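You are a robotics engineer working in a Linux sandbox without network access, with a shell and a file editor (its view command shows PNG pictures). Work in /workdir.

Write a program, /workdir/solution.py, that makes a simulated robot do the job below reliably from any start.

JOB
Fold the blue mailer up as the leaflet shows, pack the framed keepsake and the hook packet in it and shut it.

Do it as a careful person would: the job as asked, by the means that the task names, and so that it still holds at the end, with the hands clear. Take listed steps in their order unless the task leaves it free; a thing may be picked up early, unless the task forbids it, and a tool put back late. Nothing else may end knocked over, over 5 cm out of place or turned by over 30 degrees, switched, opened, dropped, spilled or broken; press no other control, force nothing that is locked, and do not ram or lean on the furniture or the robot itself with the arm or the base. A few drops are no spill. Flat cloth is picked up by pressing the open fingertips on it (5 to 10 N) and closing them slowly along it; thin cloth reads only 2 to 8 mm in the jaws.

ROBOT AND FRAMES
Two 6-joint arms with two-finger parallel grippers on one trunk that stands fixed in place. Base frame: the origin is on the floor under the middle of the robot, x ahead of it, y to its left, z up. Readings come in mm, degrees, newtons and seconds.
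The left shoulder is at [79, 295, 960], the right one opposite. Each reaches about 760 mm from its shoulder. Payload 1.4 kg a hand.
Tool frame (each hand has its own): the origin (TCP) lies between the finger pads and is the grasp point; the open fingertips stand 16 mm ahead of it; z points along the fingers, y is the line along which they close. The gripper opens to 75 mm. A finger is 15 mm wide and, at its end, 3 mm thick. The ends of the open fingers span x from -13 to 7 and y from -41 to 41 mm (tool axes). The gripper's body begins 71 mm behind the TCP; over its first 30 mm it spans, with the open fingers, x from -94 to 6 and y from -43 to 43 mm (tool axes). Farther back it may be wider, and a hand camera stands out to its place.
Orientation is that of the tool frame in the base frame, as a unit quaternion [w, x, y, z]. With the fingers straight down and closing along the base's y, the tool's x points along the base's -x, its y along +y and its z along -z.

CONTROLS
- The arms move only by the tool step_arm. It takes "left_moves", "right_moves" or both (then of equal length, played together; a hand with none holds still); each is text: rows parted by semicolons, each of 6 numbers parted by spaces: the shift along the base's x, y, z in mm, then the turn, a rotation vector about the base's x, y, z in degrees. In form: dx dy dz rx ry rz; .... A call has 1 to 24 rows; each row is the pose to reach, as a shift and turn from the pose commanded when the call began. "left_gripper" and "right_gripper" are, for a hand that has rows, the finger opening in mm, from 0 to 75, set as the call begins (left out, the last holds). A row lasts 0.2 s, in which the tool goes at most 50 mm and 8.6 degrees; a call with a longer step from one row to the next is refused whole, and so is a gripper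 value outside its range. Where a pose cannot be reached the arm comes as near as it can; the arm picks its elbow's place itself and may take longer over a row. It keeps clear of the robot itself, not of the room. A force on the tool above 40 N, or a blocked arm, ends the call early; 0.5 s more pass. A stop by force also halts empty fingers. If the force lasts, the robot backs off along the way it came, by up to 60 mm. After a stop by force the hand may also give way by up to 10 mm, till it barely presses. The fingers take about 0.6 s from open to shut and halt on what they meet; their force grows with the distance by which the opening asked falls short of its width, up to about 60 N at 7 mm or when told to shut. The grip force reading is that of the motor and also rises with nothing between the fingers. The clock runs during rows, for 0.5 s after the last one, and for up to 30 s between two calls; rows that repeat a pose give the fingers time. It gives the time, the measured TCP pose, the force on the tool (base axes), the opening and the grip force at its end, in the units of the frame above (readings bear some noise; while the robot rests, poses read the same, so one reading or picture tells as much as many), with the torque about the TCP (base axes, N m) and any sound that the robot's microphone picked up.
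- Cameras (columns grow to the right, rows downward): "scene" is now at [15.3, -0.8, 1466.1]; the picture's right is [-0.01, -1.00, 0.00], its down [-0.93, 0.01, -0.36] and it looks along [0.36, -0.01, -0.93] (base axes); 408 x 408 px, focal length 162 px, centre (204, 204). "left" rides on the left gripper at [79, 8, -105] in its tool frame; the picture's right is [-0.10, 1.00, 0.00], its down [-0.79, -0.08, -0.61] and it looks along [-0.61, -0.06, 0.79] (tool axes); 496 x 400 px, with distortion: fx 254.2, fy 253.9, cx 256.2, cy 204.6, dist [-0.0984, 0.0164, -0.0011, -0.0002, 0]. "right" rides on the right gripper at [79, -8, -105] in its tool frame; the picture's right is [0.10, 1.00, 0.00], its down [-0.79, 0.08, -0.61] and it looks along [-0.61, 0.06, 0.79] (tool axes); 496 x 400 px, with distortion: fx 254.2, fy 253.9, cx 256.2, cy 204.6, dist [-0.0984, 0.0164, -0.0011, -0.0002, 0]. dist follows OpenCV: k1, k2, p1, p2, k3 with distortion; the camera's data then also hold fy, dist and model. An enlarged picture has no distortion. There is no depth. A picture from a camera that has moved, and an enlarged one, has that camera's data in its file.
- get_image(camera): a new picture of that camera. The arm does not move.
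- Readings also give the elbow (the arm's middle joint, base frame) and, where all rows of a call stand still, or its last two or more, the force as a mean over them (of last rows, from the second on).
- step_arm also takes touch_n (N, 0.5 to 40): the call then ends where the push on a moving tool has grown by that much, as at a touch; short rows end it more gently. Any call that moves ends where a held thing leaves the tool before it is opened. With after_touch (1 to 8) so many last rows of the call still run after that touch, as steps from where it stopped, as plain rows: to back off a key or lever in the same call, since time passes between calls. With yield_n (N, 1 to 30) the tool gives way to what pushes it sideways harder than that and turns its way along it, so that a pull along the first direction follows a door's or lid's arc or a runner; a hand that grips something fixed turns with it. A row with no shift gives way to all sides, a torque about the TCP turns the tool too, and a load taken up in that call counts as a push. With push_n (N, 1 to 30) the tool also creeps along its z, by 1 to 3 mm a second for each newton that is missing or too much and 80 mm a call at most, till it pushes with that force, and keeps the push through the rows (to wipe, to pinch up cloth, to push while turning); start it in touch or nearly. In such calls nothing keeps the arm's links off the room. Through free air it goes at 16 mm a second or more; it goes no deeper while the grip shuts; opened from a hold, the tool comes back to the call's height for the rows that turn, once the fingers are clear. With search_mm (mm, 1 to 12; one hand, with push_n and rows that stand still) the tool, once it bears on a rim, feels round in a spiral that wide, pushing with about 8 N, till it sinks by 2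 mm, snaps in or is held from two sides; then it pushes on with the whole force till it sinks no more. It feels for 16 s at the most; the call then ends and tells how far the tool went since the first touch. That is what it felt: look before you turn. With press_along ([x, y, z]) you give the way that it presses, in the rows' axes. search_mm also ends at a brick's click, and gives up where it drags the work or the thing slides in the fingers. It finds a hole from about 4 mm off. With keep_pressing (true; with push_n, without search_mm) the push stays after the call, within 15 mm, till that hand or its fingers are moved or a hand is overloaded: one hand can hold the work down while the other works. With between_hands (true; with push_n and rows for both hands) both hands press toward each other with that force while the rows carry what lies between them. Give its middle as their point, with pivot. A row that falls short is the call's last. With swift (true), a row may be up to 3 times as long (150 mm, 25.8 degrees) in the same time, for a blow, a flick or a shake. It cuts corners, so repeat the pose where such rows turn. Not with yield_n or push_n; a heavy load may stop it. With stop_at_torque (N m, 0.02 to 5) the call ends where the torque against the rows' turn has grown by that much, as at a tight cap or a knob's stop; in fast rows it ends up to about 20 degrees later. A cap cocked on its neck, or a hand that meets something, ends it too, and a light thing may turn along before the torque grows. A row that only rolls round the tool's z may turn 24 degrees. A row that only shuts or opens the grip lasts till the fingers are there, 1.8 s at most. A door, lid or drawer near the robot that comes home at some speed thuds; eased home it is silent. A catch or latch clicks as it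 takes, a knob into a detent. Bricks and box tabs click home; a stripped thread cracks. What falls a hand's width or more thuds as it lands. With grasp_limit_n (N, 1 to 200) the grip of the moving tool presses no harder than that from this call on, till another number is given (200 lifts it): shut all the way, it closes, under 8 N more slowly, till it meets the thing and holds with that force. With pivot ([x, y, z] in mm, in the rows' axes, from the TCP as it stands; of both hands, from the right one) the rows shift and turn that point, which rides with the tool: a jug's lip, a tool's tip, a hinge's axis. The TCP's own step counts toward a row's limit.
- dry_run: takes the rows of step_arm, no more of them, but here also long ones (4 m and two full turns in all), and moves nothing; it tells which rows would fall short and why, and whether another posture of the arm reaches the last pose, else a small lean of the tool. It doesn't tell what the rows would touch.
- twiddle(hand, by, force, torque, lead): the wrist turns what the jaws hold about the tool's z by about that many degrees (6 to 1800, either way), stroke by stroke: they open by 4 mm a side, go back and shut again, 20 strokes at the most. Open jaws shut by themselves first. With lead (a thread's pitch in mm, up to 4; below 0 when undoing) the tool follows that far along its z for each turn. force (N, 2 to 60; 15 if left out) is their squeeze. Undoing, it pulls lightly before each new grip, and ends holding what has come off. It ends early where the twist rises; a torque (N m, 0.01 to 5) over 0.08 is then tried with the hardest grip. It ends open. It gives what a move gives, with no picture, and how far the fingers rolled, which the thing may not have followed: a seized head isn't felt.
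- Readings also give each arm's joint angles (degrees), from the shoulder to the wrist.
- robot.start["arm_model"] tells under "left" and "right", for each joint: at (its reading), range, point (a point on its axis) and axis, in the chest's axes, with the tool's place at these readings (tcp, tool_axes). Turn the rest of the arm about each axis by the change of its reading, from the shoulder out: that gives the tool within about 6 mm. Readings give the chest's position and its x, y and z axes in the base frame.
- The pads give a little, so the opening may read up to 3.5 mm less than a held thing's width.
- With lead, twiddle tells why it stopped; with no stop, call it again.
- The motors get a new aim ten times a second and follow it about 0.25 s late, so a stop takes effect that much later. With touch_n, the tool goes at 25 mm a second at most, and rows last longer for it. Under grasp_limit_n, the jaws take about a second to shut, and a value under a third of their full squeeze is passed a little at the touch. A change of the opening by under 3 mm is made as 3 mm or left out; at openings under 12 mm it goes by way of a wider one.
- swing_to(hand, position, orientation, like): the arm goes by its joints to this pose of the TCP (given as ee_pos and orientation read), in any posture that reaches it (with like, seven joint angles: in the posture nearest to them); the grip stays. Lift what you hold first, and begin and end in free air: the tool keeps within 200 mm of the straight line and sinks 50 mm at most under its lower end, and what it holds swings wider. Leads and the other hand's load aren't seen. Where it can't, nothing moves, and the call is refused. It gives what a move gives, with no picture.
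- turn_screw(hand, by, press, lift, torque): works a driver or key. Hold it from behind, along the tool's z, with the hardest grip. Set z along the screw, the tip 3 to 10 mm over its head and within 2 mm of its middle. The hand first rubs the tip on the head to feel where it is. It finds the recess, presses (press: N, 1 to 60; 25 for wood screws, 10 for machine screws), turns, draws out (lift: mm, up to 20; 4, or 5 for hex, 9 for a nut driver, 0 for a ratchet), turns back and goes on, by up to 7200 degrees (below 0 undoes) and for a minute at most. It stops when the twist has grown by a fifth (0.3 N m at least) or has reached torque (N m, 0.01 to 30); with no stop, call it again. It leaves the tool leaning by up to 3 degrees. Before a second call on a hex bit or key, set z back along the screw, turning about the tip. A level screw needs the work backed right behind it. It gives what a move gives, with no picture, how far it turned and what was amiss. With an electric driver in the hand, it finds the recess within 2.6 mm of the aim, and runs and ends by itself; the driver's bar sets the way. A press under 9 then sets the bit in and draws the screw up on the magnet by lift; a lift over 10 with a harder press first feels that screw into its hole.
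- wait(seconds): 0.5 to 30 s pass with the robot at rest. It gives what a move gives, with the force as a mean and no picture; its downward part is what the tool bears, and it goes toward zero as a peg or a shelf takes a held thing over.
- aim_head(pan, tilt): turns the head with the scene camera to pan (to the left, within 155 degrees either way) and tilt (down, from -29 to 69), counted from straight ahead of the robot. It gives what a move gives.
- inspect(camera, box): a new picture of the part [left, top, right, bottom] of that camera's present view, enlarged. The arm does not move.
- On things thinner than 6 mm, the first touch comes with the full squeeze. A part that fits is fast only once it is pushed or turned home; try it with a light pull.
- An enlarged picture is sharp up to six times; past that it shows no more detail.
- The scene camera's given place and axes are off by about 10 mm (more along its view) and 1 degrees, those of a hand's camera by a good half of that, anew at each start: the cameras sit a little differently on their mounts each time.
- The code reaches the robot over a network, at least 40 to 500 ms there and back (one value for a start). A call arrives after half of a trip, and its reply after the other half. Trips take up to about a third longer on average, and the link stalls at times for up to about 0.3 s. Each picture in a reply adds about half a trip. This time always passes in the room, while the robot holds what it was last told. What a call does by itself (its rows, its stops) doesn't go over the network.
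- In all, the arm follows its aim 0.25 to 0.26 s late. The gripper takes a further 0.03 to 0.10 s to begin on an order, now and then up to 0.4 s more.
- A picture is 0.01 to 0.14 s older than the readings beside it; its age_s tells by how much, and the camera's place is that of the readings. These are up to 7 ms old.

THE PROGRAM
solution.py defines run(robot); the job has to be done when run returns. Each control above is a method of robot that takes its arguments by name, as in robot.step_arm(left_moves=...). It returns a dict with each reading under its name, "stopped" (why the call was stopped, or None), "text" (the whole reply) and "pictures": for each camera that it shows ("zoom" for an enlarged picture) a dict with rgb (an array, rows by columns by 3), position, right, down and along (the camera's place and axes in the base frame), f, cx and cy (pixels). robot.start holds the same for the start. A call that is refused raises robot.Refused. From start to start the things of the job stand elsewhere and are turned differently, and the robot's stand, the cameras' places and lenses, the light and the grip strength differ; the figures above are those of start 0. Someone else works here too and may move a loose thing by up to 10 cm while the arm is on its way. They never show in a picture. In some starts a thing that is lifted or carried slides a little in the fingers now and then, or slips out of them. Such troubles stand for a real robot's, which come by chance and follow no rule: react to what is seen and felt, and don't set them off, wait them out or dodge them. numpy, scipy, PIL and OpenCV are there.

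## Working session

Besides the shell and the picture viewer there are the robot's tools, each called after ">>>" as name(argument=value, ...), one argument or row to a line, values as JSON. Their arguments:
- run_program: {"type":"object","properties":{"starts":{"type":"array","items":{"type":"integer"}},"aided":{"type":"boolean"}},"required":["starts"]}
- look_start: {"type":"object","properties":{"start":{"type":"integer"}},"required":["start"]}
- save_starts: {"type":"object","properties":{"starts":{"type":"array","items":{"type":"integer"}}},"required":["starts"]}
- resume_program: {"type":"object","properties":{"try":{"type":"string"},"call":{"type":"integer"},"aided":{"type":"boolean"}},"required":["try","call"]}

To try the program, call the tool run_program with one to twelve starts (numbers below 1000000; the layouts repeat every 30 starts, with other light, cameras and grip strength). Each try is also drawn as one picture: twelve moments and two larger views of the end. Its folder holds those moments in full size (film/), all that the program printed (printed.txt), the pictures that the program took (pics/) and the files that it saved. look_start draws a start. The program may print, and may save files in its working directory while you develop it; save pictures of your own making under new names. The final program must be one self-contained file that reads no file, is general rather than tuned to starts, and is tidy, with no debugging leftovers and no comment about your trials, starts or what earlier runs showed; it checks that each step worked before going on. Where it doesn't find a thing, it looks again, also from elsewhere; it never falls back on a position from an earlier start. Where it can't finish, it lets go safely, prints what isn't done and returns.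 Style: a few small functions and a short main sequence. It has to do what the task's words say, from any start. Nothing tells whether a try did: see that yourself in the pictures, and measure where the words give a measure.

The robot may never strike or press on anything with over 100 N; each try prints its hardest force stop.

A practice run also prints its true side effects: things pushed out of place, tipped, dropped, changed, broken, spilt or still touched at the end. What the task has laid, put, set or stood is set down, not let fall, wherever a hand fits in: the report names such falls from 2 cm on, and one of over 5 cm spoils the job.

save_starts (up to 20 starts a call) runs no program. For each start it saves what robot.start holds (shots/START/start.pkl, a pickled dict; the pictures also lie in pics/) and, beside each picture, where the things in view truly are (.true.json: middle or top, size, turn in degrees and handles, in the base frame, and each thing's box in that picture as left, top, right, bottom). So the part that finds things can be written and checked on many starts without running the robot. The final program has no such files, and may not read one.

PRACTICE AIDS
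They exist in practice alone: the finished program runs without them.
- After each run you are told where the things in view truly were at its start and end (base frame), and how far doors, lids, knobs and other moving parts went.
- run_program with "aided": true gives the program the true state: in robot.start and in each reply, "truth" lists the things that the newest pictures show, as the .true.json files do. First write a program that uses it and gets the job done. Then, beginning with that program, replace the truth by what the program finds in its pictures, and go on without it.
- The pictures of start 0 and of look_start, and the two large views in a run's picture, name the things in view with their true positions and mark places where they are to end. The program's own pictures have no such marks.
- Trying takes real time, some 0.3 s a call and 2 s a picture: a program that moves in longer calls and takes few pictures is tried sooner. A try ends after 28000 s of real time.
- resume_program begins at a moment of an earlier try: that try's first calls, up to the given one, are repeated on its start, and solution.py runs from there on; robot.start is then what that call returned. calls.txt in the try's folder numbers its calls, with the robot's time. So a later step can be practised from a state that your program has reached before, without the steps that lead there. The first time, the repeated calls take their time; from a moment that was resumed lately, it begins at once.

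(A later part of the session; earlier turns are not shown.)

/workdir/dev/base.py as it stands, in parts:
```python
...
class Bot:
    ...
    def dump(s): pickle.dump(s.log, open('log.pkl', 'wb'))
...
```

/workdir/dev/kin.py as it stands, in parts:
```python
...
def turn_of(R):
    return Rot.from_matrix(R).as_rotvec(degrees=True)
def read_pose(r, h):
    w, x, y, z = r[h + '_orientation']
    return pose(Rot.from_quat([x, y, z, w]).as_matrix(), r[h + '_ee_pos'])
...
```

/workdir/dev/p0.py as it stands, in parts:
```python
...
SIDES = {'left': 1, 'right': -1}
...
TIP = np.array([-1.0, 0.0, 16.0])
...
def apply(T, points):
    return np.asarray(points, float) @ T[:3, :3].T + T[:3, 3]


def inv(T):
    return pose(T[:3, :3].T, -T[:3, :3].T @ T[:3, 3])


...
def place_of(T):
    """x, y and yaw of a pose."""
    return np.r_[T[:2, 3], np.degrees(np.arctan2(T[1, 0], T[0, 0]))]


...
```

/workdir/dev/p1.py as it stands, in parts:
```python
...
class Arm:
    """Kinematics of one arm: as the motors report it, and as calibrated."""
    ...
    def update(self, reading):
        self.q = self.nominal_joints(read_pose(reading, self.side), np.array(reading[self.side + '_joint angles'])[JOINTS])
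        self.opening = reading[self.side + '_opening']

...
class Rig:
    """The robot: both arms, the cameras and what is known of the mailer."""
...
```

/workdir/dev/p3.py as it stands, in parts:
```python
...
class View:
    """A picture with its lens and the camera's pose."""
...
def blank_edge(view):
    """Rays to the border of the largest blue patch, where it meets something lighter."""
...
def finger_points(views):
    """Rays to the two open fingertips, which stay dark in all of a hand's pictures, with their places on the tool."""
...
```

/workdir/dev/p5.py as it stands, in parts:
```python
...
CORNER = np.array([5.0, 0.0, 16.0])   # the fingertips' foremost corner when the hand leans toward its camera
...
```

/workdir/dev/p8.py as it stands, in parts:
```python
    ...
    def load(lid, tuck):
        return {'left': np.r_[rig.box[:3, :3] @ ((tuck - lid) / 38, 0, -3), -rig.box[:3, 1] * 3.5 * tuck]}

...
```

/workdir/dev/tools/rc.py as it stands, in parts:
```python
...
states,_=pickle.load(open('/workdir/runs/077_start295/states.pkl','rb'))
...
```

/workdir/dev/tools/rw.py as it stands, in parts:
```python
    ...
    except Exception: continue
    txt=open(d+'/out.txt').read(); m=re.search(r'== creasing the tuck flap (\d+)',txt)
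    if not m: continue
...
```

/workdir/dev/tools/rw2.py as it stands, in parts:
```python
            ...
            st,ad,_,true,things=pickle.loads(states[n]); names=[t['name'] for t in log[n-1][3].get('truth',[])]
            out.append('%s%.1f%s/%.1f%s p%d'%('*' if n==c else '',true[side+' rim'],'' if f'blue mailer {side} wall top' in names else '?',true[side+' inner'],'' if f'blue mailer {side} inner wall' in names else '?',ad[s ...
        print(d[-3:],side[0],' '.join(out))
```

View /workdir/runs/088_start325/film.png

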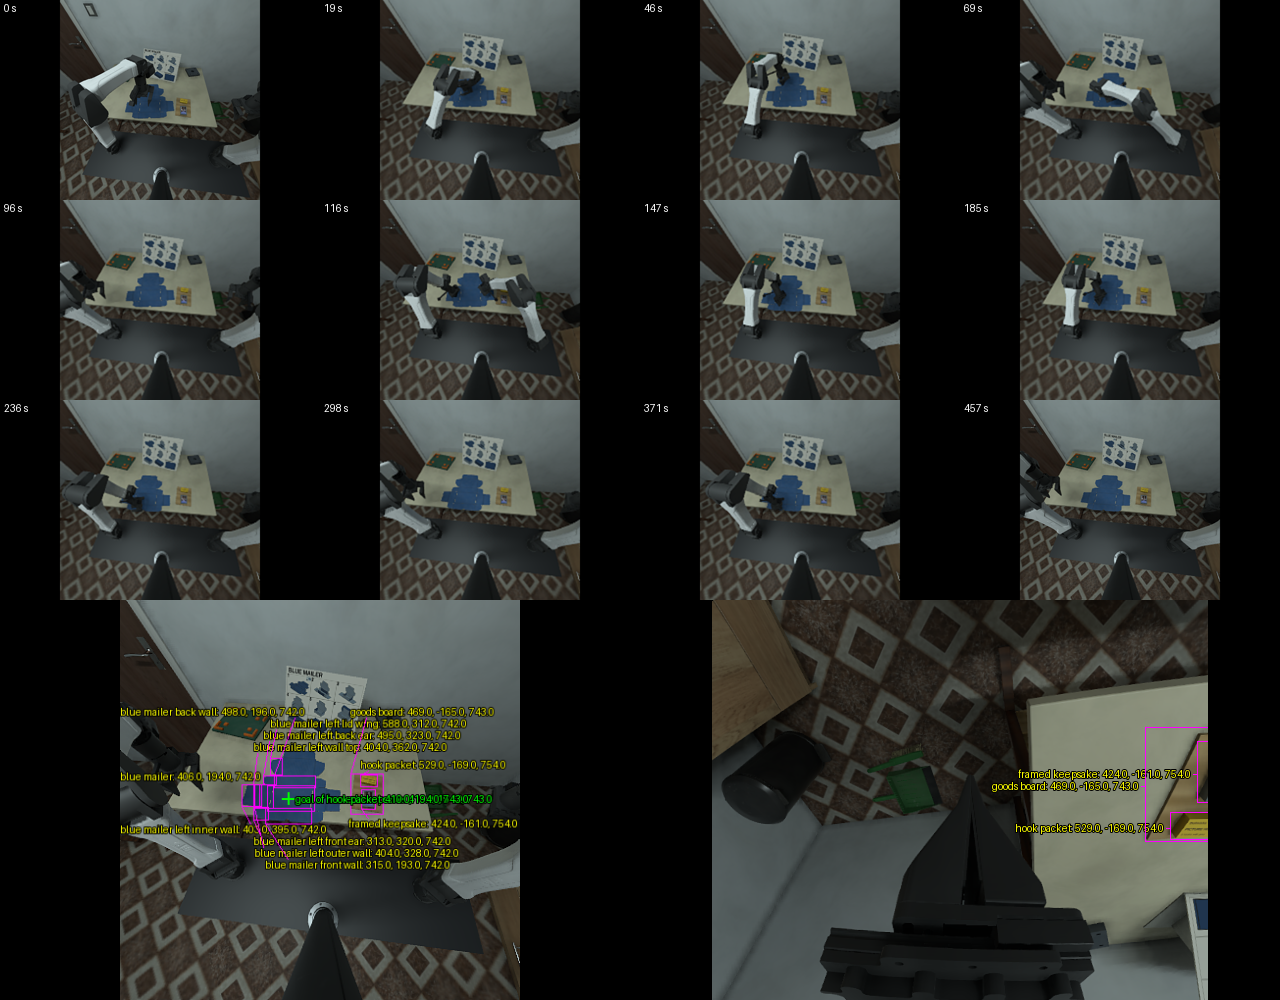

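```bash
cd /workdir/dev; cat tools/pr.py; cat lib.py; cat p3*.py
```

```text
exec(open('/workdir/dev/lib.py').read())
# per prise attempt: opening/front angle after squeeze, tilts and opening steps
for d in sorted(sum([glob.glob('/workdir/runs/'+g) for g in sys.argv[1:]],[])):
    log=pickle.load(open(d+'/log.pkl','rb')); states,_=pickle.load(open(d+'/states.pkl','rb'))
    for i,(n,name,kw,r,arms) in enumerate(log):
        if kw.get('grasp_limit_n')==18 or kw.get('left_gripper')==67:
            out=[]
            for j in range(i,min(i+9,len(log))):
                n2,nm,kw2,r2,_=log[j]
                st,ad,_,true,things=pickle.loads(states[n2])
                if j==i:
                    a=Arm.__new__(Arm); a.__dict__.update(ad['left']); Bi=inv(st['box'])
                    e=apply(Bi@a.true(),TIP)-apply(Bi@a.goal,TIP); tl=turn_of((Bi@a.true())[:3,:3]@(Bi@a.goal)[:3,:3].T)
                    head='y%3d e%s r%s'%(st['box'][1,3],np.round(e).astype(int),np.round(tl).astype(int))
                if kw2.get('grasp_limit_n')==200: break
                if nm=='step_arm': out.append('%d/%d'%(r2['left_opening'],true['front'])+('!' if r2['stopped'] else ''))
            true=pickle.loads(states[min(n+12,log[-1][0])])[3]
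            print(d.split('start')[1],n,head,' '.join(out),'->',round(true['front']))
import glob
exec(''.join(open(f).read() for f in sorted(glob.glob('/workdir/dev/p[0-9].py')))+open('/workdir/dev/dev.py').read())
def start(s): return pickle.load(open(f'/workdir/shots/{s%30}/start.pkl','rb'))

# ---------------------------------------------------------------- cameras

class View:
    """A picture with its lens and the camera's pose."""

    def __init__(self, picture):
        self.rgb = picture['rgb']
        self.K = np.array([[picture['f'], 0, picture['cx']], [0, picture.get('fy', picture['f']), picture['cy']], [0, 0, 1]])
        self.dist = np.array(picture.get('dist', np.zeros(5)), float)
        self.pose = pose(square(np.array([picture['right'], picture['down'], picture['along']]).T), picture['position'])

    def project(self, points, camera=None):
        """Pixel coordinates, with whole numbers at the middle of pixels."""
        p = apply(inv(self.pose if camera is None else camera), points)
        xy = p[..., :2] / np.maximum(p[..., 2:], 5)
        r2 = np.minimum((xy ** 2).sum(-1, keepdims=True), 3)
        xy = xy * (1 + self.dist[0] * r2 + self.dist[1] * r2 ** 2)
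        return xy * self.K.diagonal()[:2] + self.K[:2, 2] - 0.5

    def rays(self, pixels):
        """Directions in the camera's own axes, of length one along its view."""
        xy = cv2.undistortPointsIter(np.reshape(np.add(pixels, 0.5), (-1, 1, 2)), self.K, self.dist * [1, 1, 0, 0, 0],
                                     None, None, (3, 30, 1e-9))
        return np.c_[xy.reshape(-1, 2), np.ones(len(xy))]

    def from_above(self, image, corner, size, per_mm, z):
        """An image made from this view, laid onto a level plane, rows along x and columns along y."""
        x, y = np.meshgrid(*(corner[i] + np.arange(int(size[i] * per_mm)) / per_mm for i in (0, 1)), indexing='ij')
        pixels = self.project(np.dstack([x, y, np.full_like(x, z)])).astype(np.float32)
        return cv2.remap(image, pixels, None, cv2.INTER_LINEAR)


def on_plane(camera, rays, z):
    """Where rays meet the level plane at z, and how far that is along the view."""
    directions = rays @ camera[:3, :3].T
    depth = (z - camera[2, 3]) / np.minimum(directions[:, 2], -0.05)
    return camera[:3, 3] + depth[:, None] * directions, depth


def head_view(rig, points=None, margin=0):
    """A picture of the scene camera: all of it, or enlarged round some points."""
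    if points is None:
        rig.whole = view = View(rig.call('get_image', camera='scene')['pictures']['scene'])
        return view
    pixels = rig.whole.project(np.reshape(points, (-1, 3)), rig.whole.pose @ rig.head_fix)
    half = np.clip(np.ptp(pixels, axis=0).max() / 2 + margin / 5, 34, 200)
    x, y = np.clip((pixels.min(0) + pixels.max(0)) / 2, half, len(rig.whole.rgb) - half)
    box = [int(round(c)) for c in (x - half, y - half, x + half, y + half)]
    view = View(rig.call('inspect', camera='scene', box=box)['pictures']['zoom'])
    view.pose = view.pose @ rig.head_fix
    return view


def hand_view(rig, side):
    """A picture of a hand's camera, posed by the calibrated arm."""
    arm = rig.arms[side]
    view = View(rig.call('get_image', camera=side)['pictures'][side])
    view.q, view.seat = arm.q, inv(read_pose(rig.reading, side)) @ view.pose
    view.pose = arm.true() @ view.seat @ arm.mount
    return view


def blue_mask(rgb):
    smooth = cv2.GaussianBlur(rgb.astype(np.float32), (0, 0), 0.7)
    red, blue = smooth[..., 0], smooth[..., 2]
    return ((blue - red) / (blue + red + 10) > 0.22).astype(np.uint8)


def blank_edge(view):
    """Rays to the border of the largest blue patch, where it meets something lighter."""
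    smooth = cv2.GaussianBlur(view.rgb.astype(np.float32), (0, 0), 0.7)
    count, labels, sizes, _ = cv2.connectedComponentsWithStats(blue_mask(view.rgb))
    if count < 2:
        return np.zeros((0, 3))
    patch = (labels == 1 + np.argmax(sizes[1:, 4])).astype(np.uint8)
    points = np.vstack([c[:, 0] for c in cv2.findContours(patch, cv2.RETR_LIST, cv2.CHAIN_APPROX_NONE)[0]])[::3]
    soft = cv2.GaussianBlur(patch.astype(np.float32), (0, 0), 2)
    normals = -np.dstack([cv2.Sobel(soft, -1, 1, 0), cv2.Sobel(soft, -1, 0, 1)])[points[:, 1], points[:, 0]]
    strength = np.linalg.norm(normals, axis=1)
    keep = (strength > 0.9) & (points > 6).all(1) & (points < np.array(patch.shape[::-1]) - 7).all(1)
    if not keep.any():
        return np.zeros((0, 3))
    points, normals = points[keep], normals[keep] / strength[keep, None]
    steps = np.arange(-5, 6.01, 0.25)
    across = cv2.remap(smooth, (points[:, None] + steps[:, None] * normals[:, None]).astype(np.float32), None, cv2.INTER_LINEAR)
    blueness = across[..., 2] - across[..., 0]
    first = np.argmax(blueness < 0.5 * blueness[:, :4].mean(1, keepdims=True), axis=1)
    keep = (first > 4) & (across[:, -1, 0] > 1.8 * across[:, 0, 0])
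    if not keep.any():
        return np.zeros((0, 3))
    return view.rays((points + (steps[first] - 0.125)[:, None] * normals)[keep])


def find_blank(rig):
    """Rough pose of the flat blank from the whole scene picture, or None."""
    corner, per_mm, view = np.array([-200, -800]), 0.2, head_view(rig)
    blue = blue_mask(view.from_above(view.rgb, corner, (1400, 1700), per_mm, TABLE)).astype(np.float32)
    best = (0.7, None)
    for yaw in range(-180, 180, 3):
        mask = blank_mask(per_mm, yaw=yaw)
        ring = cv2.dilate(mask, np.ones((7, 7), np.uint8)) - mask
        _, score, _, (column, row) = cv2.minMaxLoc(cv2.matchTemplate(blue, mask - ring.astype(np.float32), cv2.TM_CCORR))
        if score / mask.sum() > best[0]:
            best = (score / mask.sum(), (*(corner + 340 + np.array([row, column]) / per_mm), yaw))
    return best[1]


def finger_points(views):
    """Rays to the two open fingertips, which stay dark in all of a hand's pictures, with their places on the tool."""
    light = np.max([view.rgb.max(2) for view in views], axis=0).astype(np.float32)
    found = []
    for point in ((6.9, -38.6, 16), (6.9, 38.6, 16)):
        x, y = np.round(views[0].project(point, views[0].seat)).astype(int) - 35
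        window = cv2.resize(light[y:y + 70, x:x + 70], None, fx=4, fy=4, interpolation=cv2.INTER_CUBIC)
        level = (np.percentile(window, 3) + np.percentile(window[:40], 30)) / 2
        _, labels, sizes, _ = cv2.connectedComponentsWithStats((window < level).astype(np.uint8))
        finger = 1 + np.argmax(sizes[1:, 4])
        top = sizes[finger, 1]
        if 2 < top < 250:
            column = np.nonzero(labels[top + 8] == finger)[0].mean() + 0.5
            found.append((views[0].rays([x + column / 4 - 0.5, y + top / 4 - 0.5])[0], np.array(point)))
    return found


# ---------------------------------------------------------------- calibration

def park(rig, *sides):
    """Swing arms out of the scene camera's way."""
    rig.swing(**{side: np.array([-40.0, 10, 105, 60, 90, -20]) for side in sides or SIDES})


def viewing_joints(arm, box, count=9):
    """Postures that show the blank to the hand's camera from well-spread directions, in a short order."""
    found = []
    for q in np.random.default_rng(0).uniform([-10, 5, 30, -40, 50, -70], [65, 75, 135, 70, 130, 100], (5000, 6)):
        T = arm.true(q)
        camera, along = apply(inv(box) @ T, (79, 0, -105)), (inv(box) @ T)[:3, :3] @ (-0.61, 0, 0.79)
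        if (820 < T[2, 3] < 910 and T[2, 2] < -0.5 and along[2] < -0.45 and 150 < camera[2] < 290
                and SIDES[arm.side] * T[1, 3] > -180 and T[0, 3] < 640):
            spot = camera - along * camera[2] / along[2]
            found.append((max(abs(spot[0] - 60) / 150, abs(spot[1]) / 170, 1), q))
    limit = sorted(aside for aside, _ in found)[4 * count]
    found = np.array([q for aside, q in found if aside <= limit])
    chosen = [found[0]]
    while len(chosen) < count:
        chosen.append(found[np.argmax(np.min([np.linalg.norm((found - q) * [2, 2, 1, 1, 1.5, 0.7], axis=1) for q in chosen], 0))])
    order = [arm.q]
    while chosen:
        order.append(chosen.pop(int(np.argmin([np.abs(q - order[-1]).max() for q in chosen]))))
    return order[1:]


def fit_calibration(rig, place, hand_views, scene_view):
    """Fit joint offsets, camera mounts and the blank's pose to the blank's outline.  Returns the share that fits."""
    distance = outline_field()
    edges = {view: blank_edge(view) for view in [scene_view] + sum(hand_views.values(), [])}
    bent = {view: view.q + rig.arms[side].sag(view.q) for side, views in hand_views.items() for view in views}
    fingers = {side: finger_points(views) for side, views in hand_views.items()}
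    arm_spread = [1.0, 2, 2, 2.5, 2.5, 2.5] + [6, 6, 9, 0.6, 0.6, 0.6] + [1.5, 1.5, 0.7, 0.4, 0.4]
    spread = np.array([30, 30, 3] + [10, 10, 20, 1, 1, 1] + arm_spread * 2)

    def unpack(x):
        for arm, part in zip(rig.arms.values(), x[9:].reshape(2, -1)):
            arm.offset, arm.mount = part[:6], nudge(part[6:12])
            arm.stand = pose(p=part[12:15]) @ about(arm.points[0], (*part[15:], 0), 1)
        rig.box, rig.head_fix = flat_pose(*(place + x[:3])), nudge(x[3:9])

    def misfit(view, camera):
        points, depth = on_plane(inv(rig.box) @ camera, edges[view], CARD)
        return distance(points) / depth * view.K[0, 0]

    def residuals(x):
        unpack(x)
        parts = [misfit(scene_view, scene_view.pose @ rig.head_fix)]
        for side, views in hand_views.items():
            arm = rig.arms[side]
            parts += [misfit(v, arm.stand @ arm.chain(bent[v] + arm.offset)[0] @ v.seat @ arm.mount) for v in views]
            for ray, point in fingers[side]:
                seen = apply(inv(views[0].seat @ arm.mount), point)
                parts.append(np.tile(254 * (seen / seen[2] - ray)[:2], 25))
        return np.concatenate(parts + [np.tile(x / spread, 9)])

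    x = np.zeros(len(spread))
    for scale in (20, 6, 2, 1):
        fit = least_squares(residuals, x, loss='cauchy', f_scale=scale, x_scale=spread, max_nfev=12)
        x = fit.x
    unpack(x)
    return np.mean(np.abs(fit.fun) < 2)


def calibrate(rig):
    """Find the blank and, with it as the pattern, learn where the hands and cameras truly are."""
    park(rig)
    rig.move(grip={'left': 75, 'right': 75}, grasp_limit_n=200)
    for pan, tilt in ((5, 62), (5, 62), (25, 55), (-20, 55), (5, 62)):
        rig.call('aim_head', pan=pan, tilt=tilt)
        rig.head_fix = np.eye(4)
        place = find_blank(rig)
        if place is None:
            continue
        box, views = flat_pose(*place), {}
        for side, arm in rig.arms.items():
            views[side] = []
            for q in viewing_joints(arm, box):
                rig.swing(**{side: q})
                rig.call('wait', seconds=0.5)
                views[side].append(hand_view(rig, side))
            park(rig, side)
        scene, again = head_view(rig, mailer_corners(box, {}), 50), find_blank(rig)
        unmoved = again is not None and np.abs(np.subtract(again, place)).max() < 8
        if unmoved and fit_calibration(rig, np.array(place), views, scene) > 0.6:
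            return
    raise GiveUp('finding the flat mailer')
```

```bash
cd /workdir/dev; cat > tools/pr2.py <<'E'
exec(open('/workdir/dev/lib.py').read())
# per prise attempt: height at feel, pose when pressed, outcome
for d in sorted(sum([glob.glob('/workdir/runs/'+g) for g in sys.argv[1:]],[])):
    if not os.path.exists(d+'/log.pkl'): continue
    log=pickle.load(open(d+'/log.pkl','rb')); states,_=pickle.load(open(d+'/states.pkl','rb'))
    k=0
    for i,(n,name,kw,r,arms) in enumerate(log):
        if kw.get('grasp_limit_n')==18 and n<260 and 'left_gripper' in kw:
            k+=1
            if k>2: break
            def at(m):
                st,ad,_,true,things=pickle.loads(states[m]); a=Arm.__new__(Arm); a.__dict__.update(ad['left']); Bi=inv(st['box'])
                return apply(Bi@a.true(),TIP), apply(Bi@a.true(),TIP)-apply(Bi@a.goal,TIP), st, a
            p1,e1,st,a=at(n-2); p2,e2,_,_=at(n-1)
            true=pickle.loads(states[min(n+12,log[-1][0])])[3]
            print(d.split('/')[-1][4+5:],'x%d y%3d feel z%4.1f e%4.1f | press z%4.1f eu%3d ev%2d | o%d -> %2d'%(st['box'][0,3],st['box'][1,3],p1[2],e1[2],p2[2],e2[0],e2[1],r['left_opening'],true['front']), 'off',np.round(a.offset).astype(int) if k==1 else '', '!' if any(l[3].get('stopped') for l in log[i-2:i+8]) else '')
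E
ls -d ../runs/*/log.pkl | sed -E 's/.*runs\/([0-9]+)_.*/\1/' | uniq -c | tail -22 | tr '\n' ' '; python3 tools/pr2.py '088*' '082*' '077*'
```

```text
     12 062      12 063       1 064       1 065       1 066       1 067       1 068       1 069       1 073       1 074       1 075       1 077       1 078       1 079       1 080       1 081      10 082       1 083       1 084       1 085       1 086       8 088 295 x395 y191 feel z 1.1 e 0.8 | press z-0.9 eu -5 ev 4 | o59 ->  3 off [-1  1 -3  7  0 -5] 
295 x397 y191 feel z 1.4 e 1.1 | press z-0.8 eu -3 ev 4 | o59 -> 28 off  
300 x385 y150 feel z 4.8 e 4.4 | press z 4.1 eu -1 ev 2 | o66 -> 10 off [ 2 -1  1 -3  1 -1] 
300 x377 y142 feel z 4.6 e 4.3 | press z 4.0 eu -1 ev 2 | o67 -> 30 off  
301 x382 y 98 feel z 3.2 e 2.8 | press z 0.8 eu -4 ev 4 | o66 -> 26 off [-1 -1  0  1  1  0] 
302 x405 y 98 feel z 4.4 e 4.0 | press z 3.4 eu  0 ev 3 | o70 -> 22 off [ 1 -1  1 -4  0 -1] 
303 x390 y146 feel z 4.9 e 4.5 | press z 4.0 eu -1 ev 3 | o66 -> 11 off [ 1 -1  1 -4 -1 -2] 
303 x395 y147 feel z 4.5 e 4.1 | press z 3.7 eu -3 ev 2 | o65 -> 30 off  
304 x390 y 83 feel z 4.5 e 4.1 | press z 2.9 eu -2 ev 1 | o66 -> 12 off [ 0 -1  1  0 -1 -1] 
304 x396 y 84 feel z 4.3 e 4.0 | press z 2.5 eu -2 ev 2 | o65 -> 32 off  
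305 x387 y171 feel z 0.6 e 0.2 | press z-0.7 eu -3 ev 3 | o69 -> 24 off [-1 -1  0  1  0  0] 
306 x391 y 96 feel z 3.1 e 2.8 | press z 1.0 eu -3 ev 3 | o65 ->  3 off [-1 -1  1  1  1 -4] 
306 x389 y 97 feel z 3.3 e 3.0 | press z 1.4 eu  0 ev 2 | o65 -> 12 off  !
307 x390 y 91 feel z 4.3 e 3.9 | press z 2.8 eu -1 ev 3 | o68 -> 10 off [ 1 -2  0 -2  2  1] 
307 x392 y 91 feel z 4.2 e 3.9 | press z 3.0 eu -1 ev 2 | o65 -> 29 off  
308 x422 y217 feel z 3.8 e 3.4 | press z 2.3 eu -1 ev 1 | o69 -> 20 off [ 1 -1  1  1  1 -2] 
309 x387 y100 feel z 2.2 e 1.8 | press z-0.7 eu -2 ev 3 | o69 -> 25 off [-1 -2  0  1  0 -3] 
312 x411 y190 feel z 3.9 e 3.6 | press z 1.9 eu -4 ev 1 | o70 -> 24 off [ 0  1  0  4 -1  1] 
313 x394 y 94 feel z 3.7 e 3.4 | press z 1.8 eu -4 ev 3 | o66 -> 14 off [-1 -1  0  1  0  2] 
313 x396 y 95 feel z 3.6 e 3.3 | press z 2.0 eu -2 ev 3 | o63 -> 35 off  
320 x391 y 97 feel z 2.7 e 2.3 | press z-0.3 eu -6 ev 4 | o66 -> 24 off [-1 -1  1  2  2  1] 
321 x387 y106 feel z 2.7 e 2.4 | press z 1.5 eu -3 ev 2 | o66 ->  9 off [ 0 -1  0  1  2 -3] 
321 x388 y107 feel z 2.6 e 2.3 | press z 1.2 eu -3 ev 4 | o65 -> 29 off  
322 x371 y222 feel z 5.1 e 4.7 | press z 4.3 eu -2 ev 1 | o65 -> 23 off [-2  0  0  1  0 -2] 
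323 x427 y 93 feel z 2.0 e 1.6 | press z-0.8 eu -3 ev 4 | o67 ->  4 off [ 0 -1  0  1  0 -2] 
323 x427 y 93 feel z 1.8 e 1.4 | press z-0.9 eu -1 ev 4 | o68 -> 25 off  
324 x384 y177 feel z 2.5 e 2.1 | press z 1.4 eu -3 ev 1 | o65 -> 25 off [-2 -1  1  2 -2  2] 
325 x393 y192 feel z 0.6 e 0.2 | press z-4.2 eu-16 ev 5 | o46 ->  0 off [-1  1 -3  7  0 -1] 
325 x399 y192 feel z 0.3 e-0.0 | press z-4.4 eu-13 ev 4 | o51 ->  0 off  
```

```bash
cd /workdir/dev; cat tools/rc.py; cat > tools/hz.py <<'E'
exec(open('/workdir/dev/lib.py').read())
# fingertip height (model) whenever a hand presses on the card with 4 N
rows=[]
for d in sorted(sum([glob.glob('/workdir/runs/'+g) for g in sys.argv[1:]],[])):
    if not os.path.exists(d+'/log.pkl'): continue
    log=pickle.load(open(d+'/log.pkl','rb')); states,_=pickle.load(open(d+'/states.pkl','rb'))
    if log[0][0]!=1: continue
    z={'left':[],'right':[]}; off={}
    for i,(n,name,kw,r,arms) in enumerate(log):
        if name!='step_arm': continue
        st,ad,_,true,things=pickle.loads(states[n])
        for s in SIDES:
            if s+'_moves' in kw and np.allclose(ad[s]['push'][:3],(0,0,-4)):
                a=Arm.__new__(Arm); a.__dict__.update(ad[s]); Bi=inv(st['box'])
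                if apply(Bi@a.goal,CORNER)[2]<5: z[s].append(apply(Bi@a.true(),CORNER)[2]); off[s]=a.offset
    k=int(d.split('start')[1])
    rows.append((k%30,k,' | '.join('%s %s %s'%(s[0],' '.join('%.1f'%v for v in z[s][:4]),np.round(off.get(s,np.zeros(6))[1:4]).astype(int)) for s in SIDES)))
for r in sorted(rows): print(*r)
E
python3 tools/hz.py '088*' '082*' '077*' '063*' '062*'
```

```text
exec(open('/workdir/dev/lib.py').read())
states,_=pickle.load(open('/workdir/runs/077_start295/states.pkl','rb'))
st,ad,_,true,things=pickle.loads(states[610])
a=Arm.__new__(Arm); a.__dict__.update(ad['left']); print(a.low,a.high)
for box in (flat_pose(400,60,0),flat_pose(415,85,-6),flat_pose(380,160,0)):
  for ang in (50,):
    def at(lid, tuck, out=0):
        along = np.array([cosd(ang), sind(ang), 0])
        R = np.array([np.cross((0, 0, 1), along), (0, 0, -1), -along]).T
        return panel_frames(box, {**st['angles'], 'lid': lid, 'tuck': tuck})['tuck'] @ pose(R, (272, 15, 0) + out * along)
    L=pose(p=box[:3,1]*90)
    for nm,T in (('come',L@at(55,50,70)),('out',at(55,50,60)),('at',at(55,50)),('out70',at(55,70,60)),('at70',at(55,70)),('mid',at(25,50)),('end',at(-21,110)),('leave',at(8,70,70))):
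        q=a.joints_for(T,READY); print(ang,nm,np.round(q),np.round(gap(a.true(q),T)),'wrist',np.round(a.chain(q)[1][3]),'elbow',np.round(a.chain(q)[1][2]),'cam',np.round(apply(T,(87,0,-115))))
0 240 l 4.9 [-1  0 -3] | r 2.4 1.1 0.8 0.8 [0 0 3]
0 300 l 3.6 3.0 2.7 2.8 [-1  1 -3] | r 1.7 1.6 1.2 1.5 [-1  1  3]
1 241 l 2.1 2.0 1.7 1.9 [-2  1  1] | r 3.0 3.5 2.4 2.7 [-1  0 -3]
1 301 l 1.4 2.0 1.6 1.5 [-1  0  1] | r 3.4 4.2 3.3 3.9 [-1  0 -3]
2 242 l 4.5 4.4 4.3 4.1 [ 0  1 -5] | r 0.5 3.0 2.6 2.7 [-1  1 -3]
2 302 l 5.0 4.0 3.6 [-1  1 -4] | r 1.6 3.3 3.4 3.4 [-1  1 -3]
3 243 l 2.9 3.1 2.5 2.4 [-1  1 -4] | r 1.0 1.1 1.4 1.2 [-1  1 -1]
3 303 l 2.9 2.7 2.6 2.6 [-1  1 -4] | r 1.3 1.1 1.0 1.0 [-1  1 -1]
4 304 l 2.2 2.0 2.0 1.7 [-1  1  0] | r 1.6 1.3 1.2 1.4 [-1  0  2]
5 245 l 3.1 2.8 3.0 [-1  0  1] | r 1.9 0.9 1.8 1.9 [-2  1 -2]
5 305 l 3.2 -0.1 -0.2 [-1  0  1] | r 2.6 1.2 2.7 2.7 [-2  1 -2]
6 246 l -0.3 -0.2 -0.1 [-1  1  0] | r 1.0 0.8 0.6 0.8 [-1  0 -1]
6 306 l 1.3 1.3 1.2 [-1  1  1] | r 1.4 1.4 1.4 1.3 [-1  0 -1]
7 217 l 2.8 2.5 2.6 [-2  0 -2] | r 1.6 2.1 1.6 1.8 [-1  0 -3]
7 307 l 2.6 2.2 2.0 [-2  0 -2] | r 2.1 1.9 1.8 2.0 [-1  0 -3]
8 218 l 3.8 3.9 3.8 [-1  1  1] | r 2.7 6.0 4.8 5.8 [ 0 -1  3]
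8 248 l 2.9 3.3 2.9 [0 1 1] | r 0.9 2.9 2.1 2.3 [-1 -1  3]
8 308 l 3.2 3.2 3.1 3.2 [-1  1  1] | r -1.3 1.3 0.4 -0.2 [-1 -1  4]
9 249 l 5.1 2.1 2.2 [-1  0  0] | r 3.1 1.2 1.8 1.3 [-1  1 -2]
9 309 l 0.8 0.8 0.3 0.2 [-2  0  1] | r 1.9 2.6 1.8 2.0 [-1  1 -3]
11 251 l 2.6 2.6 2.7 [-1  0 -3] | r 1.1 0.7 0.7 0.8 [-1  1  0]
12 222 l 1.9 1.3 1.3 1.5 [ 1 -1  5] | r -0.4 0.8 1.6 1.5 [-2  0  3]
12 252 l 3.0 3.6 3.3 3.2 [-2  2  4] | r -0.8 -0.8 -0.7 -0.0 [-1  0  2]
12 312 l 2.1 3.2 3.1 3.1 [1 0 4] | r -1.5 1.5 1.5 1.4 [-2  0  3]
13 223 l 1.5 1.8 1.6 [-1  0  1] | r 3.2 3.2 3.6 3.7 [-1  0 -2]
13 313 l 1.6 1.8 1.8 [-1  0  1] | r 2.9 2.9 3.2 3.4 [-2  0 -2]
14 224 l 4.9 4.6 3.7 3.7 [-1  0 -2] | r 2.2 2.3 3.7 3.8 [-2  1 -3]
16 226 l 2.5 1.9 1.7 [-1  1  0] | r 2.1 2.4 3.0 3.2 [ 0  0 -3]
17 227 l 2.3 3.3 3.1 [0 1 1] | r 2.9 2.6 2.6 2.7 [-2  1  3]
18 228 l 2.2 1.8 1.5 1.6 [-1  0  0] | r 1.8 1.3 2.6 2.9 [-1  1 -2]
20 230 l -1.3 -0.0 0.1 [-1  1  2] | r 1.5 2.0 2.2 1.9 [-1  0 -2]
20 320 l 0.7 1.2 1.1 [-1  1  2] | r 1.2 1.1 1.3 1.3 [-1  0 -2]
21 321 l 0.1 1.3 1.4 [-1  0  1] | r 3.1 1.6 1.4 1.6 [-1  0 -1]
22 232 l 2.0 3.4 3.7 [-1  1  1] | r 4.3 4.4 4.4 4.1 [-2  1 -2]
22 322 l 1.6 2.5 2.3 [0 0 1] | r 2.9 2.4 2.7 3.3 [-2  1 -2]
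23 233 l 3.8 3.1 3.1 [-1  1  0] | r 3.1 2.2 2.8 2.9 [-1  1  1]
23 263 l -0.7 -0.9 -1.4 [-1  0  2] | r 3.0 2.0 2.5 2.5 [-1  1  1]
23 323 l 1.8 1.1 1.1 [-1  0  1] | r 1.2 1.5 1.9 1.5 [-2  0  2]
24 234 l -0.3 2.2 2.4 [-1  1  2] | r 2.6 0.7 1.3 2.3 [-1  1 -2]
24 264 l 2.2 2.1 2.4 [-1  0  2] | r 1.7 1.2 1.3 1.6 [-1  1 -2]
24 324 l 0.4 0.3 0.4 [-1  1  2] | r 1.8 1.4 1.4 1.9 [-1  1 -2]
25 295 l -1.5 -1.8 -1.9 [ 1 -3  7] | r 1.0 1.4 0.9 1.2 [-2  1  1]
25 325 l -4.3 -4.3 -4.1 -4.6 [ 1 -3  7] | r 2.5 2.7 2.6 2.5 [-2  1  0]
```

```bash
cd /workdir/dev; ls ../runs/088_start325/pics | head -60 | tr '\n' ' '; cat ../runs/088_start325/pics/$(ls ../runs/088_start325/pics | grep left.json | sed -n 2p); grep -l "fit_calibration" tools/*.py; cat p0*.py | head -70; grep -n "def survey" -A45 p4*.py
```

```text
000_left.json 000_left.png 000_right.json 000_right.png 000_scene.json 000_scene.png 005_scene.json 005_scene.png 009_left.json 009_left.png 012_left.json 012_left.png 016_left.json 016_left.png 019_left.json 019_left.png 023_left.json 023_left.png 026_left.json 026_left.png 030_left.json 030_left.png 034_left.json 034_left.png 039_left.json 039_left.png 045_right.json 045_right.png 049_right.json 049_right.png 052_right.json 052_right.png 056_right.json 056_right.png 060_right.json 060_right.png 063_right.json 063_right.png 067_right.json 067_right.png 071_right.json 071_right.png 074_right.json 074_right.png 078_zoom.json 078_zoom.png 079_scene.json 079_scene.png 080_zoom.json 080_zoom.png 085_zoom.json 085_zoom.png 096_zoom.json 096_zoom.png 101_zoom.json 101_zoom.png 116_zoom.json 116_zoom.png 120_zoom.json 120_zoom.png {"position": [302.8, 407.4, 946.4], "right": [0.646, 0.7248, 0.2392], "down": [0.3408, -0.5543, 0.7593], "along": [0.683, -0.4091, -0.6052], "f": 254.2, "cx": 256.2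, "cy": 204.6, "fy": 253.9, "dist": [-0.0984, 0.0164, -0.0011, -0.0002, 0], "model": "radial", "age_s": 0.107}"""Fold the blue roll-end mailer, pack the keepsake and the hook packet, and shut the lid.

Lengths are in mm, angles in degrees, forces in N.  The mailer's own frame has its origin on the table under the middle
of the floor panel, u (x) toward the lid and v (y) to the left.
"""
import re

import cv2
import numpy as np
from scipy import ndimage, stats
from scipy.optimize import least_squares, minimize
from scipy.spatial.transform import Rotation

TABLE = 740.0
SIDES = {'left': 1, 'right': -1}
DOWN = np.diag([-1.0, 1.0, -1.0])
TIP = np.array([-1.0, 0.0, 16.0])


class GiveUp(Exception):
    """The job cannot be finished."""


class Mishap(Exception):
    """A step went wrong and has to be begun again."""


# ---------------------------------------------------------------- geometry

def rot(x=0.0, y=0.0, z=0.0):
    return cv2.Rodrigues(np.radians(np.array([x, y, z], float)))[0]


def turn_of(R):
    return Rotation.from_matrix(R).as_rotvec(degrees=True)


def pose(R=np.eye(3), p=(0, 0, 0)):
    T = np.eye(4)
    T[:3, :3], T[:3, 3] = R, p
    return T


def apply(T, points):
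    return np.asarray(points, float) @ T[:3, :3].T + T[:3, 3]


def inv(T):
    return pose(T[:3, :3].T, -T[:3, :3].T @ T[:3, 3])


def about(point, axis, angle):
    R = rot(*np.multiply(axis, angle))
    return pose(R, point - R @ point)


def flat_pose(x, y, yaw):
    return pose(rot(z=yaw), (x, y, TABLE))


def place_of(T):
    """x, y and yaw of a pose."""
    return np.r_[T[:2, 3], np.degrees(np.arctan2(T[1, 0], T[0, 0]))]


def nudge(x):
    """A small pose change from three shifts and three turns."""
    return pose(rot(*x[3:6]), x[:3])


166:def survey(rig):
167-    """Find the table's front edge, and map how far each place on it is from anything but the mailer."""
168-    view = head_view(rig, [(200, y, TABLE) for y in (-480, 480)], 20)
169-    red, blue, bright = tints(view)
170-    bare = (np.abs(red) < 0.09) & (np.abs(blue) < 0.13) & (bright > -0.6)
171-    mailer = cv2.dilate(draw_mailer(view, rig.box, rig.angles), np.ones((11, 11))) > 0.5
172-    bare, covered = (view.from_above(mask.astype(np.uint8), MAP_CORNER, MAP_SIZE, 1 / MAP_STEP, TABLE)
173-                     for mask in (bare, mailer | (arm_mask(rig, view) > 0)))
174-    firsts = np.argmax(cv2.erode(bare & ~covered, np.ones((12, 1)), anchor=(0, 0)), axis=0)
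175-    columns = [c for c in range(75, 260) if not covered[max(firsts[c] - 4, 0):firsts[c], c].any()]
176-    slope, first = stats.theilslopes(firsts[columns], np.subtract(columns, 185), method='joint')[:2]
177-    free = bare | covered | (np.arange(len(bare))[:, None] < first + 5 + slope * (np.arange(bare.shape[1]) - 185))
178-    rig.edge = int(MAP_CORNER[0] + MAP_STEP * first)
179-    rig.room = MAP_STEP * ndimage.distance_transform_edt(cv2.morphologyEx(free, cv2.MORPH_CLOSE, np.ones((3, 3))))
180-
181-
182-def room_at(rig, points):
183-    return ndimage.map_coordinates(rig.room, ((np.asarray(points)[:, :2] - MAP_CORNER) / MAP_STEP).T, order=1, mode='nearest').min()
184-
185-
186-def best_place(rig, ideal):
187-    """The pose near the ideal x and y where the mailer stands safely on the table, with room to work round it."""
188-    corners = mailer_corners(np.eye(4), rig.angles)
189-    low = corners[corners[:, 2] < 30]
190-    border = np.vstack([(1 - t) * low + t * low[:, None] for t in (0, 0.25, 0.5)]).reshape(-1, 3)
191-    border = np.unique(np.round(border / 12) * 12, axis=0)
192-    hand_room = np.array([(u, low[:, 1].min() - 35, 0) for u in (-40, 0, 40)])
193-
194-    def cost(place):
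195-        on_way = min(room_at(rig, apply(flat_pose(*(place_of(rig.box) * (1 - t) + t * np.r_[place, 0])), border)) for t in (0.4, 0.7))
196-        there = room_at(rig, apply(flat_pose(*place, 0), np.vstack([border, hand_room])))
197-        return (((place - ideal) / (20, 50)) ** 2).sum() + (max(0, 25 - there) / 4) ** 2 + (max(0, 6 - on_way) / 2) ** 2
198-
199-    places = [np.array([x, y]) for x in range(max(340, rig.edge + 84), max(430, rig.edge + 100), 8) for y in range(20, 260, 12)]
200-    return flat_pose(*min(places, key=cost), 0)
```

```bash
cd /workdir/dev; cat > tools/cal.py <<'E'
exec(open('/workdir/dev/lib.py').read())
import json
def pic(f):
    j=json.load(open(f[:-4]+'.json')); j['rgb']=cv2.imread(f)[:,:,::-1].copy(); return j
def load(run):
    d='/workdir/runs/'+run
    log=pickle.load(open(d+'/log.pkl','rb')); states,_=pickle.load(open(d+'/states.pkl','rb'))
    views={}
    for s in SIDES:
        files=sorted(glob.glob(d+f'/pics/*_{s}.png'))[1:10]
        calls=[l for l in log if l[1]=='get_image' and l[2]['camera']==s][:9]
        views[s]=[]
        for f,l in zip(files,calls):
            v=View(pic(f)); v.q=l[4][s][0]; v.seat=inv(read_pose(l[3],s))@v.pose; views[s].append(v)
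    scene=View(pic(sorted(glob.glob(d+'/pics/*_zoom.png'))[0]))
    n=[l[0] for l in log if l[1]=='inspect'][1]
    st,ad,_,true,things=pickle.loads(states[n])
    rig=Rig.__new__(Rig); rig.__dict__.update(st); rig.arms={}
    for s in SIDES: a=Arm.__new__(Arm); a.__dict__.update(ad[s]); rig.arms[s]=a
    return rig,views,scene,log,states
if __name__=='__main__':
  for run_ in sys.argv[1:]:
    rig,views,scene,log,states=load(run_)
    for s,a in rig.arms.items():
        f=finger_points(views[s]); res=[254*((p:=apply(inv(views[s][0].seat@a.mount),pt))/p[2]-ray)[:2] for ray,pt in f]
        print(run_,s[0],'mount',a.mount[:3,3],turn_of(a.mount[:3,:3]),'stand',apply(a.stand,a.points[0])-a.points[0],turn_of(a.stand[:3,:3]),'fingers',*res)
E
python3 tools/cal.py 088_start325 077_start295 088_start322 082_start308 088_start312 088_start324 082_start302
python3 - <<'E'
import cv2,glob,numpy as np
fs=sorted(glob.glob('/workdir/runs/088_start325/pics/*_left.png'))[1:10]
ims=[cv2.imread(f) for f in fs]
cv2.imwrite('/tmp/a.png',np.vstack([np.hstack(ims[i:i+3]) for i in (0,3,6)]))
E
```

```text
Traceback (most recent call last):
  File "/workdir/dev/tools/cal.py", line 23, in <module>
    rig,views,scene,log,states=load(run_)
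                               ~~~~^^^^^^
  File "/workdir/dev/tools/cal.py", line 14, in load
    v=View(pic(f)); v.q=l[4][s][0]; v.seat=inv(read_pose(l[3],s))@v.pose; views[s].append(v)
                                               ~~~~~~~~~^^^^^^^^
  File "<string>", line 100, in read_pose
KeyError: 'left_orientation'
```

View /tmp/a.png

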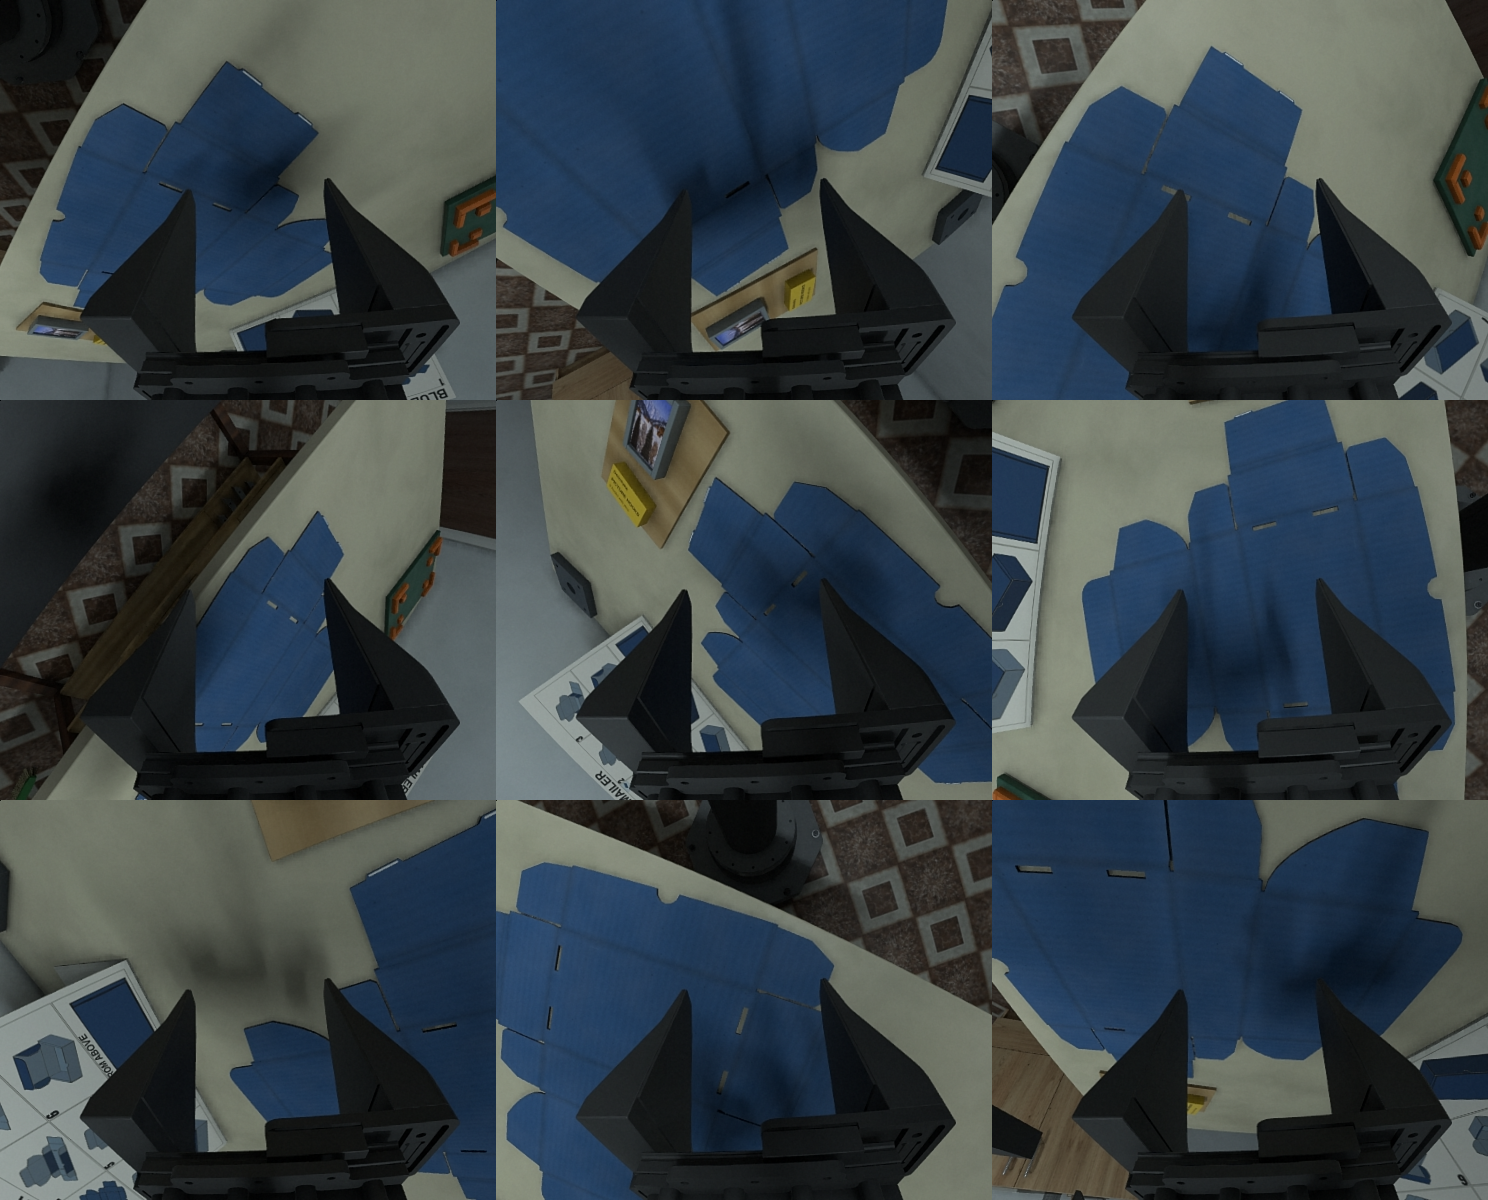

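```bash
cd /workdir/dev; sed -i 's/read_pose(l\[3\],s)/read_pose(log[l[0]-2][3],s)/' tools/cal.py; python3 tools/cal.py 088_start325 077_start295 088_start322 082_start308 088_start312 088_start324 082_start302
```

```text
088_start325 l mount [-0.7 -1.7 -4.2] [ 0.6 -0.   0.3] stand [  0.5  -0.6 -19.8] [-0.3 -1.7  0. ] fingers [ 0.4 -2.5] [-3.8 -3.2]
088_start325 r mount [-0.6  0.6  3.3] [ 0.3 -0.2 -0. ] stand [-0.4  0.6 -0.2] [-0.5 -0.   0. ] fingers [ 0.3 -1.4] [-0.1 -0.9]
077_start295 l mount [-2.  -0.7  5.5] [-0.3  2.2 -3. ] stand [  0.4  -5.1 -12.2] [ 0.  -1.3  0. ] fingers [  0.3 -10.2] [-0.3 -2.6]
077_start295 r mount [ 1.9  1.3 -1.1] [ 0.  -0.2  0.1] stand [-0.3  0.4 -5.9] [-0.4 -0.4  0. ] fingers [ 1.2 -1. ] [-1.5 -2.7]
088_start322 l mount [10.4  0.6 -1.8] [0.  0.1 0.1] stand [ 0.3 -5.3 -1.5] [ 0.2 -0.6  0. ] fingers [ 1.  -1.8] [-1.4 -2.5]
088_start322 r mount [-3.5 -2.1  6.4] [-0.7 -0.2  0.4] stand [-0.4  0.3 -0.2] [-0.2 -0.2  0. ] fingers [ 0.9 -0.9] [-0.4 -0.8]
082_start308 l mount [  2.8   4.7 -19.5] [-0.2  0.2  0.3] stand [-0.2 -0.4 -3.6] [-0.1 -1.   0. ] fingers [ 0.8 -1.8] [-0.4 -1.4]
082_start308 r mount [-0.3 -7.7  6.1] [-0.9 -0.8  0. ] stand [ 0.3  7.  -9.2] [-0.2 -0.2  0. ] fingers [6. 0.] [ 0.1 -0.2]
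088_start312 l mount [ 1.9 -2.7 -1.5] [-0.3 -0.3  0.2] stand [ 0.2  0.5 -7.2] [ 0.2 -1.5  0. ] fingers [-0.3  0.2] [0.7 0.2]
088_start312 r mount [ 2.3  1.2 -0.9] [ 0.1 -1.1  0.2] stand [ -0.   -5.9 -18.1] [-0.1 -0.2  0. ] fingers [ 0.6 -5.3] [-4.1 -6.2]
088_start324 l mount [-5.5  3.2 -7.6] [ 0.2  0.2 -0.2] stand [ 0.4  0.4 -5.9] [ 0.1 -0.7  0. ] fingers [ 0.2 -2.2] [-3.2 -1. ]
088_start324 r mount [ 0.7 -2.1  2.3] [-0.4  0.2 -1. ] stand [-0.3 -0.4 -3.4] [-0. -1.  0.] fingers [ 2.6 -3.2] [-0.5 -0.9]
082_start302 l mount [-3.2 -5.9 -7.2] [0.2 0.2 0.3] stand [-0.2 -0.8  3. ] [ 0.4 -0.5  0. ] fingers [ 0.5 -0.2] [-0.6 -0.1]
082_start302 r mount [2.5 5.2 6.4] [-0.1 -0.7  0.3] stand [0.1 2.7 0. ] [-0.5 -0.5  0. ] fingers [ 1.3 -0.6] [-0.3 -1.9]
```

```bash
cd /workdir/dev; nproc; free -g | head -2; cat > tools/cal_cache.py <<'E'
__name__='x'; exec(open('/workdir/dev/tools/cal.py').read())
out={}
for d in sorted(sum([glob.glob('/workdir/runs/'+g) for g in sys.argv[1:]],[])):
    run_=d.split('/')[-1]
    try:
        rig,views,scene,log,states=load(run_)
        assert log[0][0]==1
    except Exception as e: print(run_,'skip',repr(e)); continue
    txt=open(d+'/out.txt').read(); m=re.findall(r'calibration share \S+ (\d+)',txt)
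    if int(m[0])>70: print(run_,'moved'); continue
    touches={'left':[],'right':[]}
    for n,name,kw,r,arms in log:
        if name!='step_arm': continue
        st,ad,_,true,things=pickle.loads(states[n])
        for s in SIDES:
            if s+'_moves' in kw and np.allclose(ad[s]['push'][:3],(0,0,-4)) and apply(inv(st['box'])@ad[s]['goal'],CORNER)[2]<5: touches[s].append(ad[s]['q'])
    st,ad,_,true,things=pickle.loads(states[int(m[0])+1]); t=things['blue mailer']
    out[run_]=dict(arms={s:a.__dict__ for s,a in rig.arms.items()},place=place_of(rig.box),true=(*t['centre'][:2],t['yaw']+90),scene=(scene.pose,blank_edge(scene),scene.K[0,0]),
        views={s:[(v.q,v.seat,blank_edge(v),v.K[0,0]) for v in vs] for s,vs in views.items()},fingers={s:finger_points(vs) for s,vs in views.items()},touches=touches)
pickle.dump(out,open('/workdir/dev/cal.pkl','wb')); print(len(out))
E
ls -d ../runs/*/log.pkl | sed -E 's/.*runs\/([0-9]+)_.*/\1/' | uniq -c | awk '$1>3' | tr '\n' ' '; python3 tools/cal_cache.py '088*' '082*' '077*' '063*' '062*' '05*' 2>&1 | tail -20
```

```text
2
               total        used        free      shared  buff/cache   available
Mem:               3           0           2           0           1           3
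      6 040       6 042      10 047       8 048      12 051      12 053      12 054       6 059       6 061      12 062      12 063      10 082       8 088 050_start116 skip AssertionError()
Traceback (most recent call last):
  File "/workdir/dev/tools/cal_cache.py", line 10, in <module>
    if int(m[0])>70: print(run_,'moved'); continue
           ~^^^
IndexError: list index out of range
```

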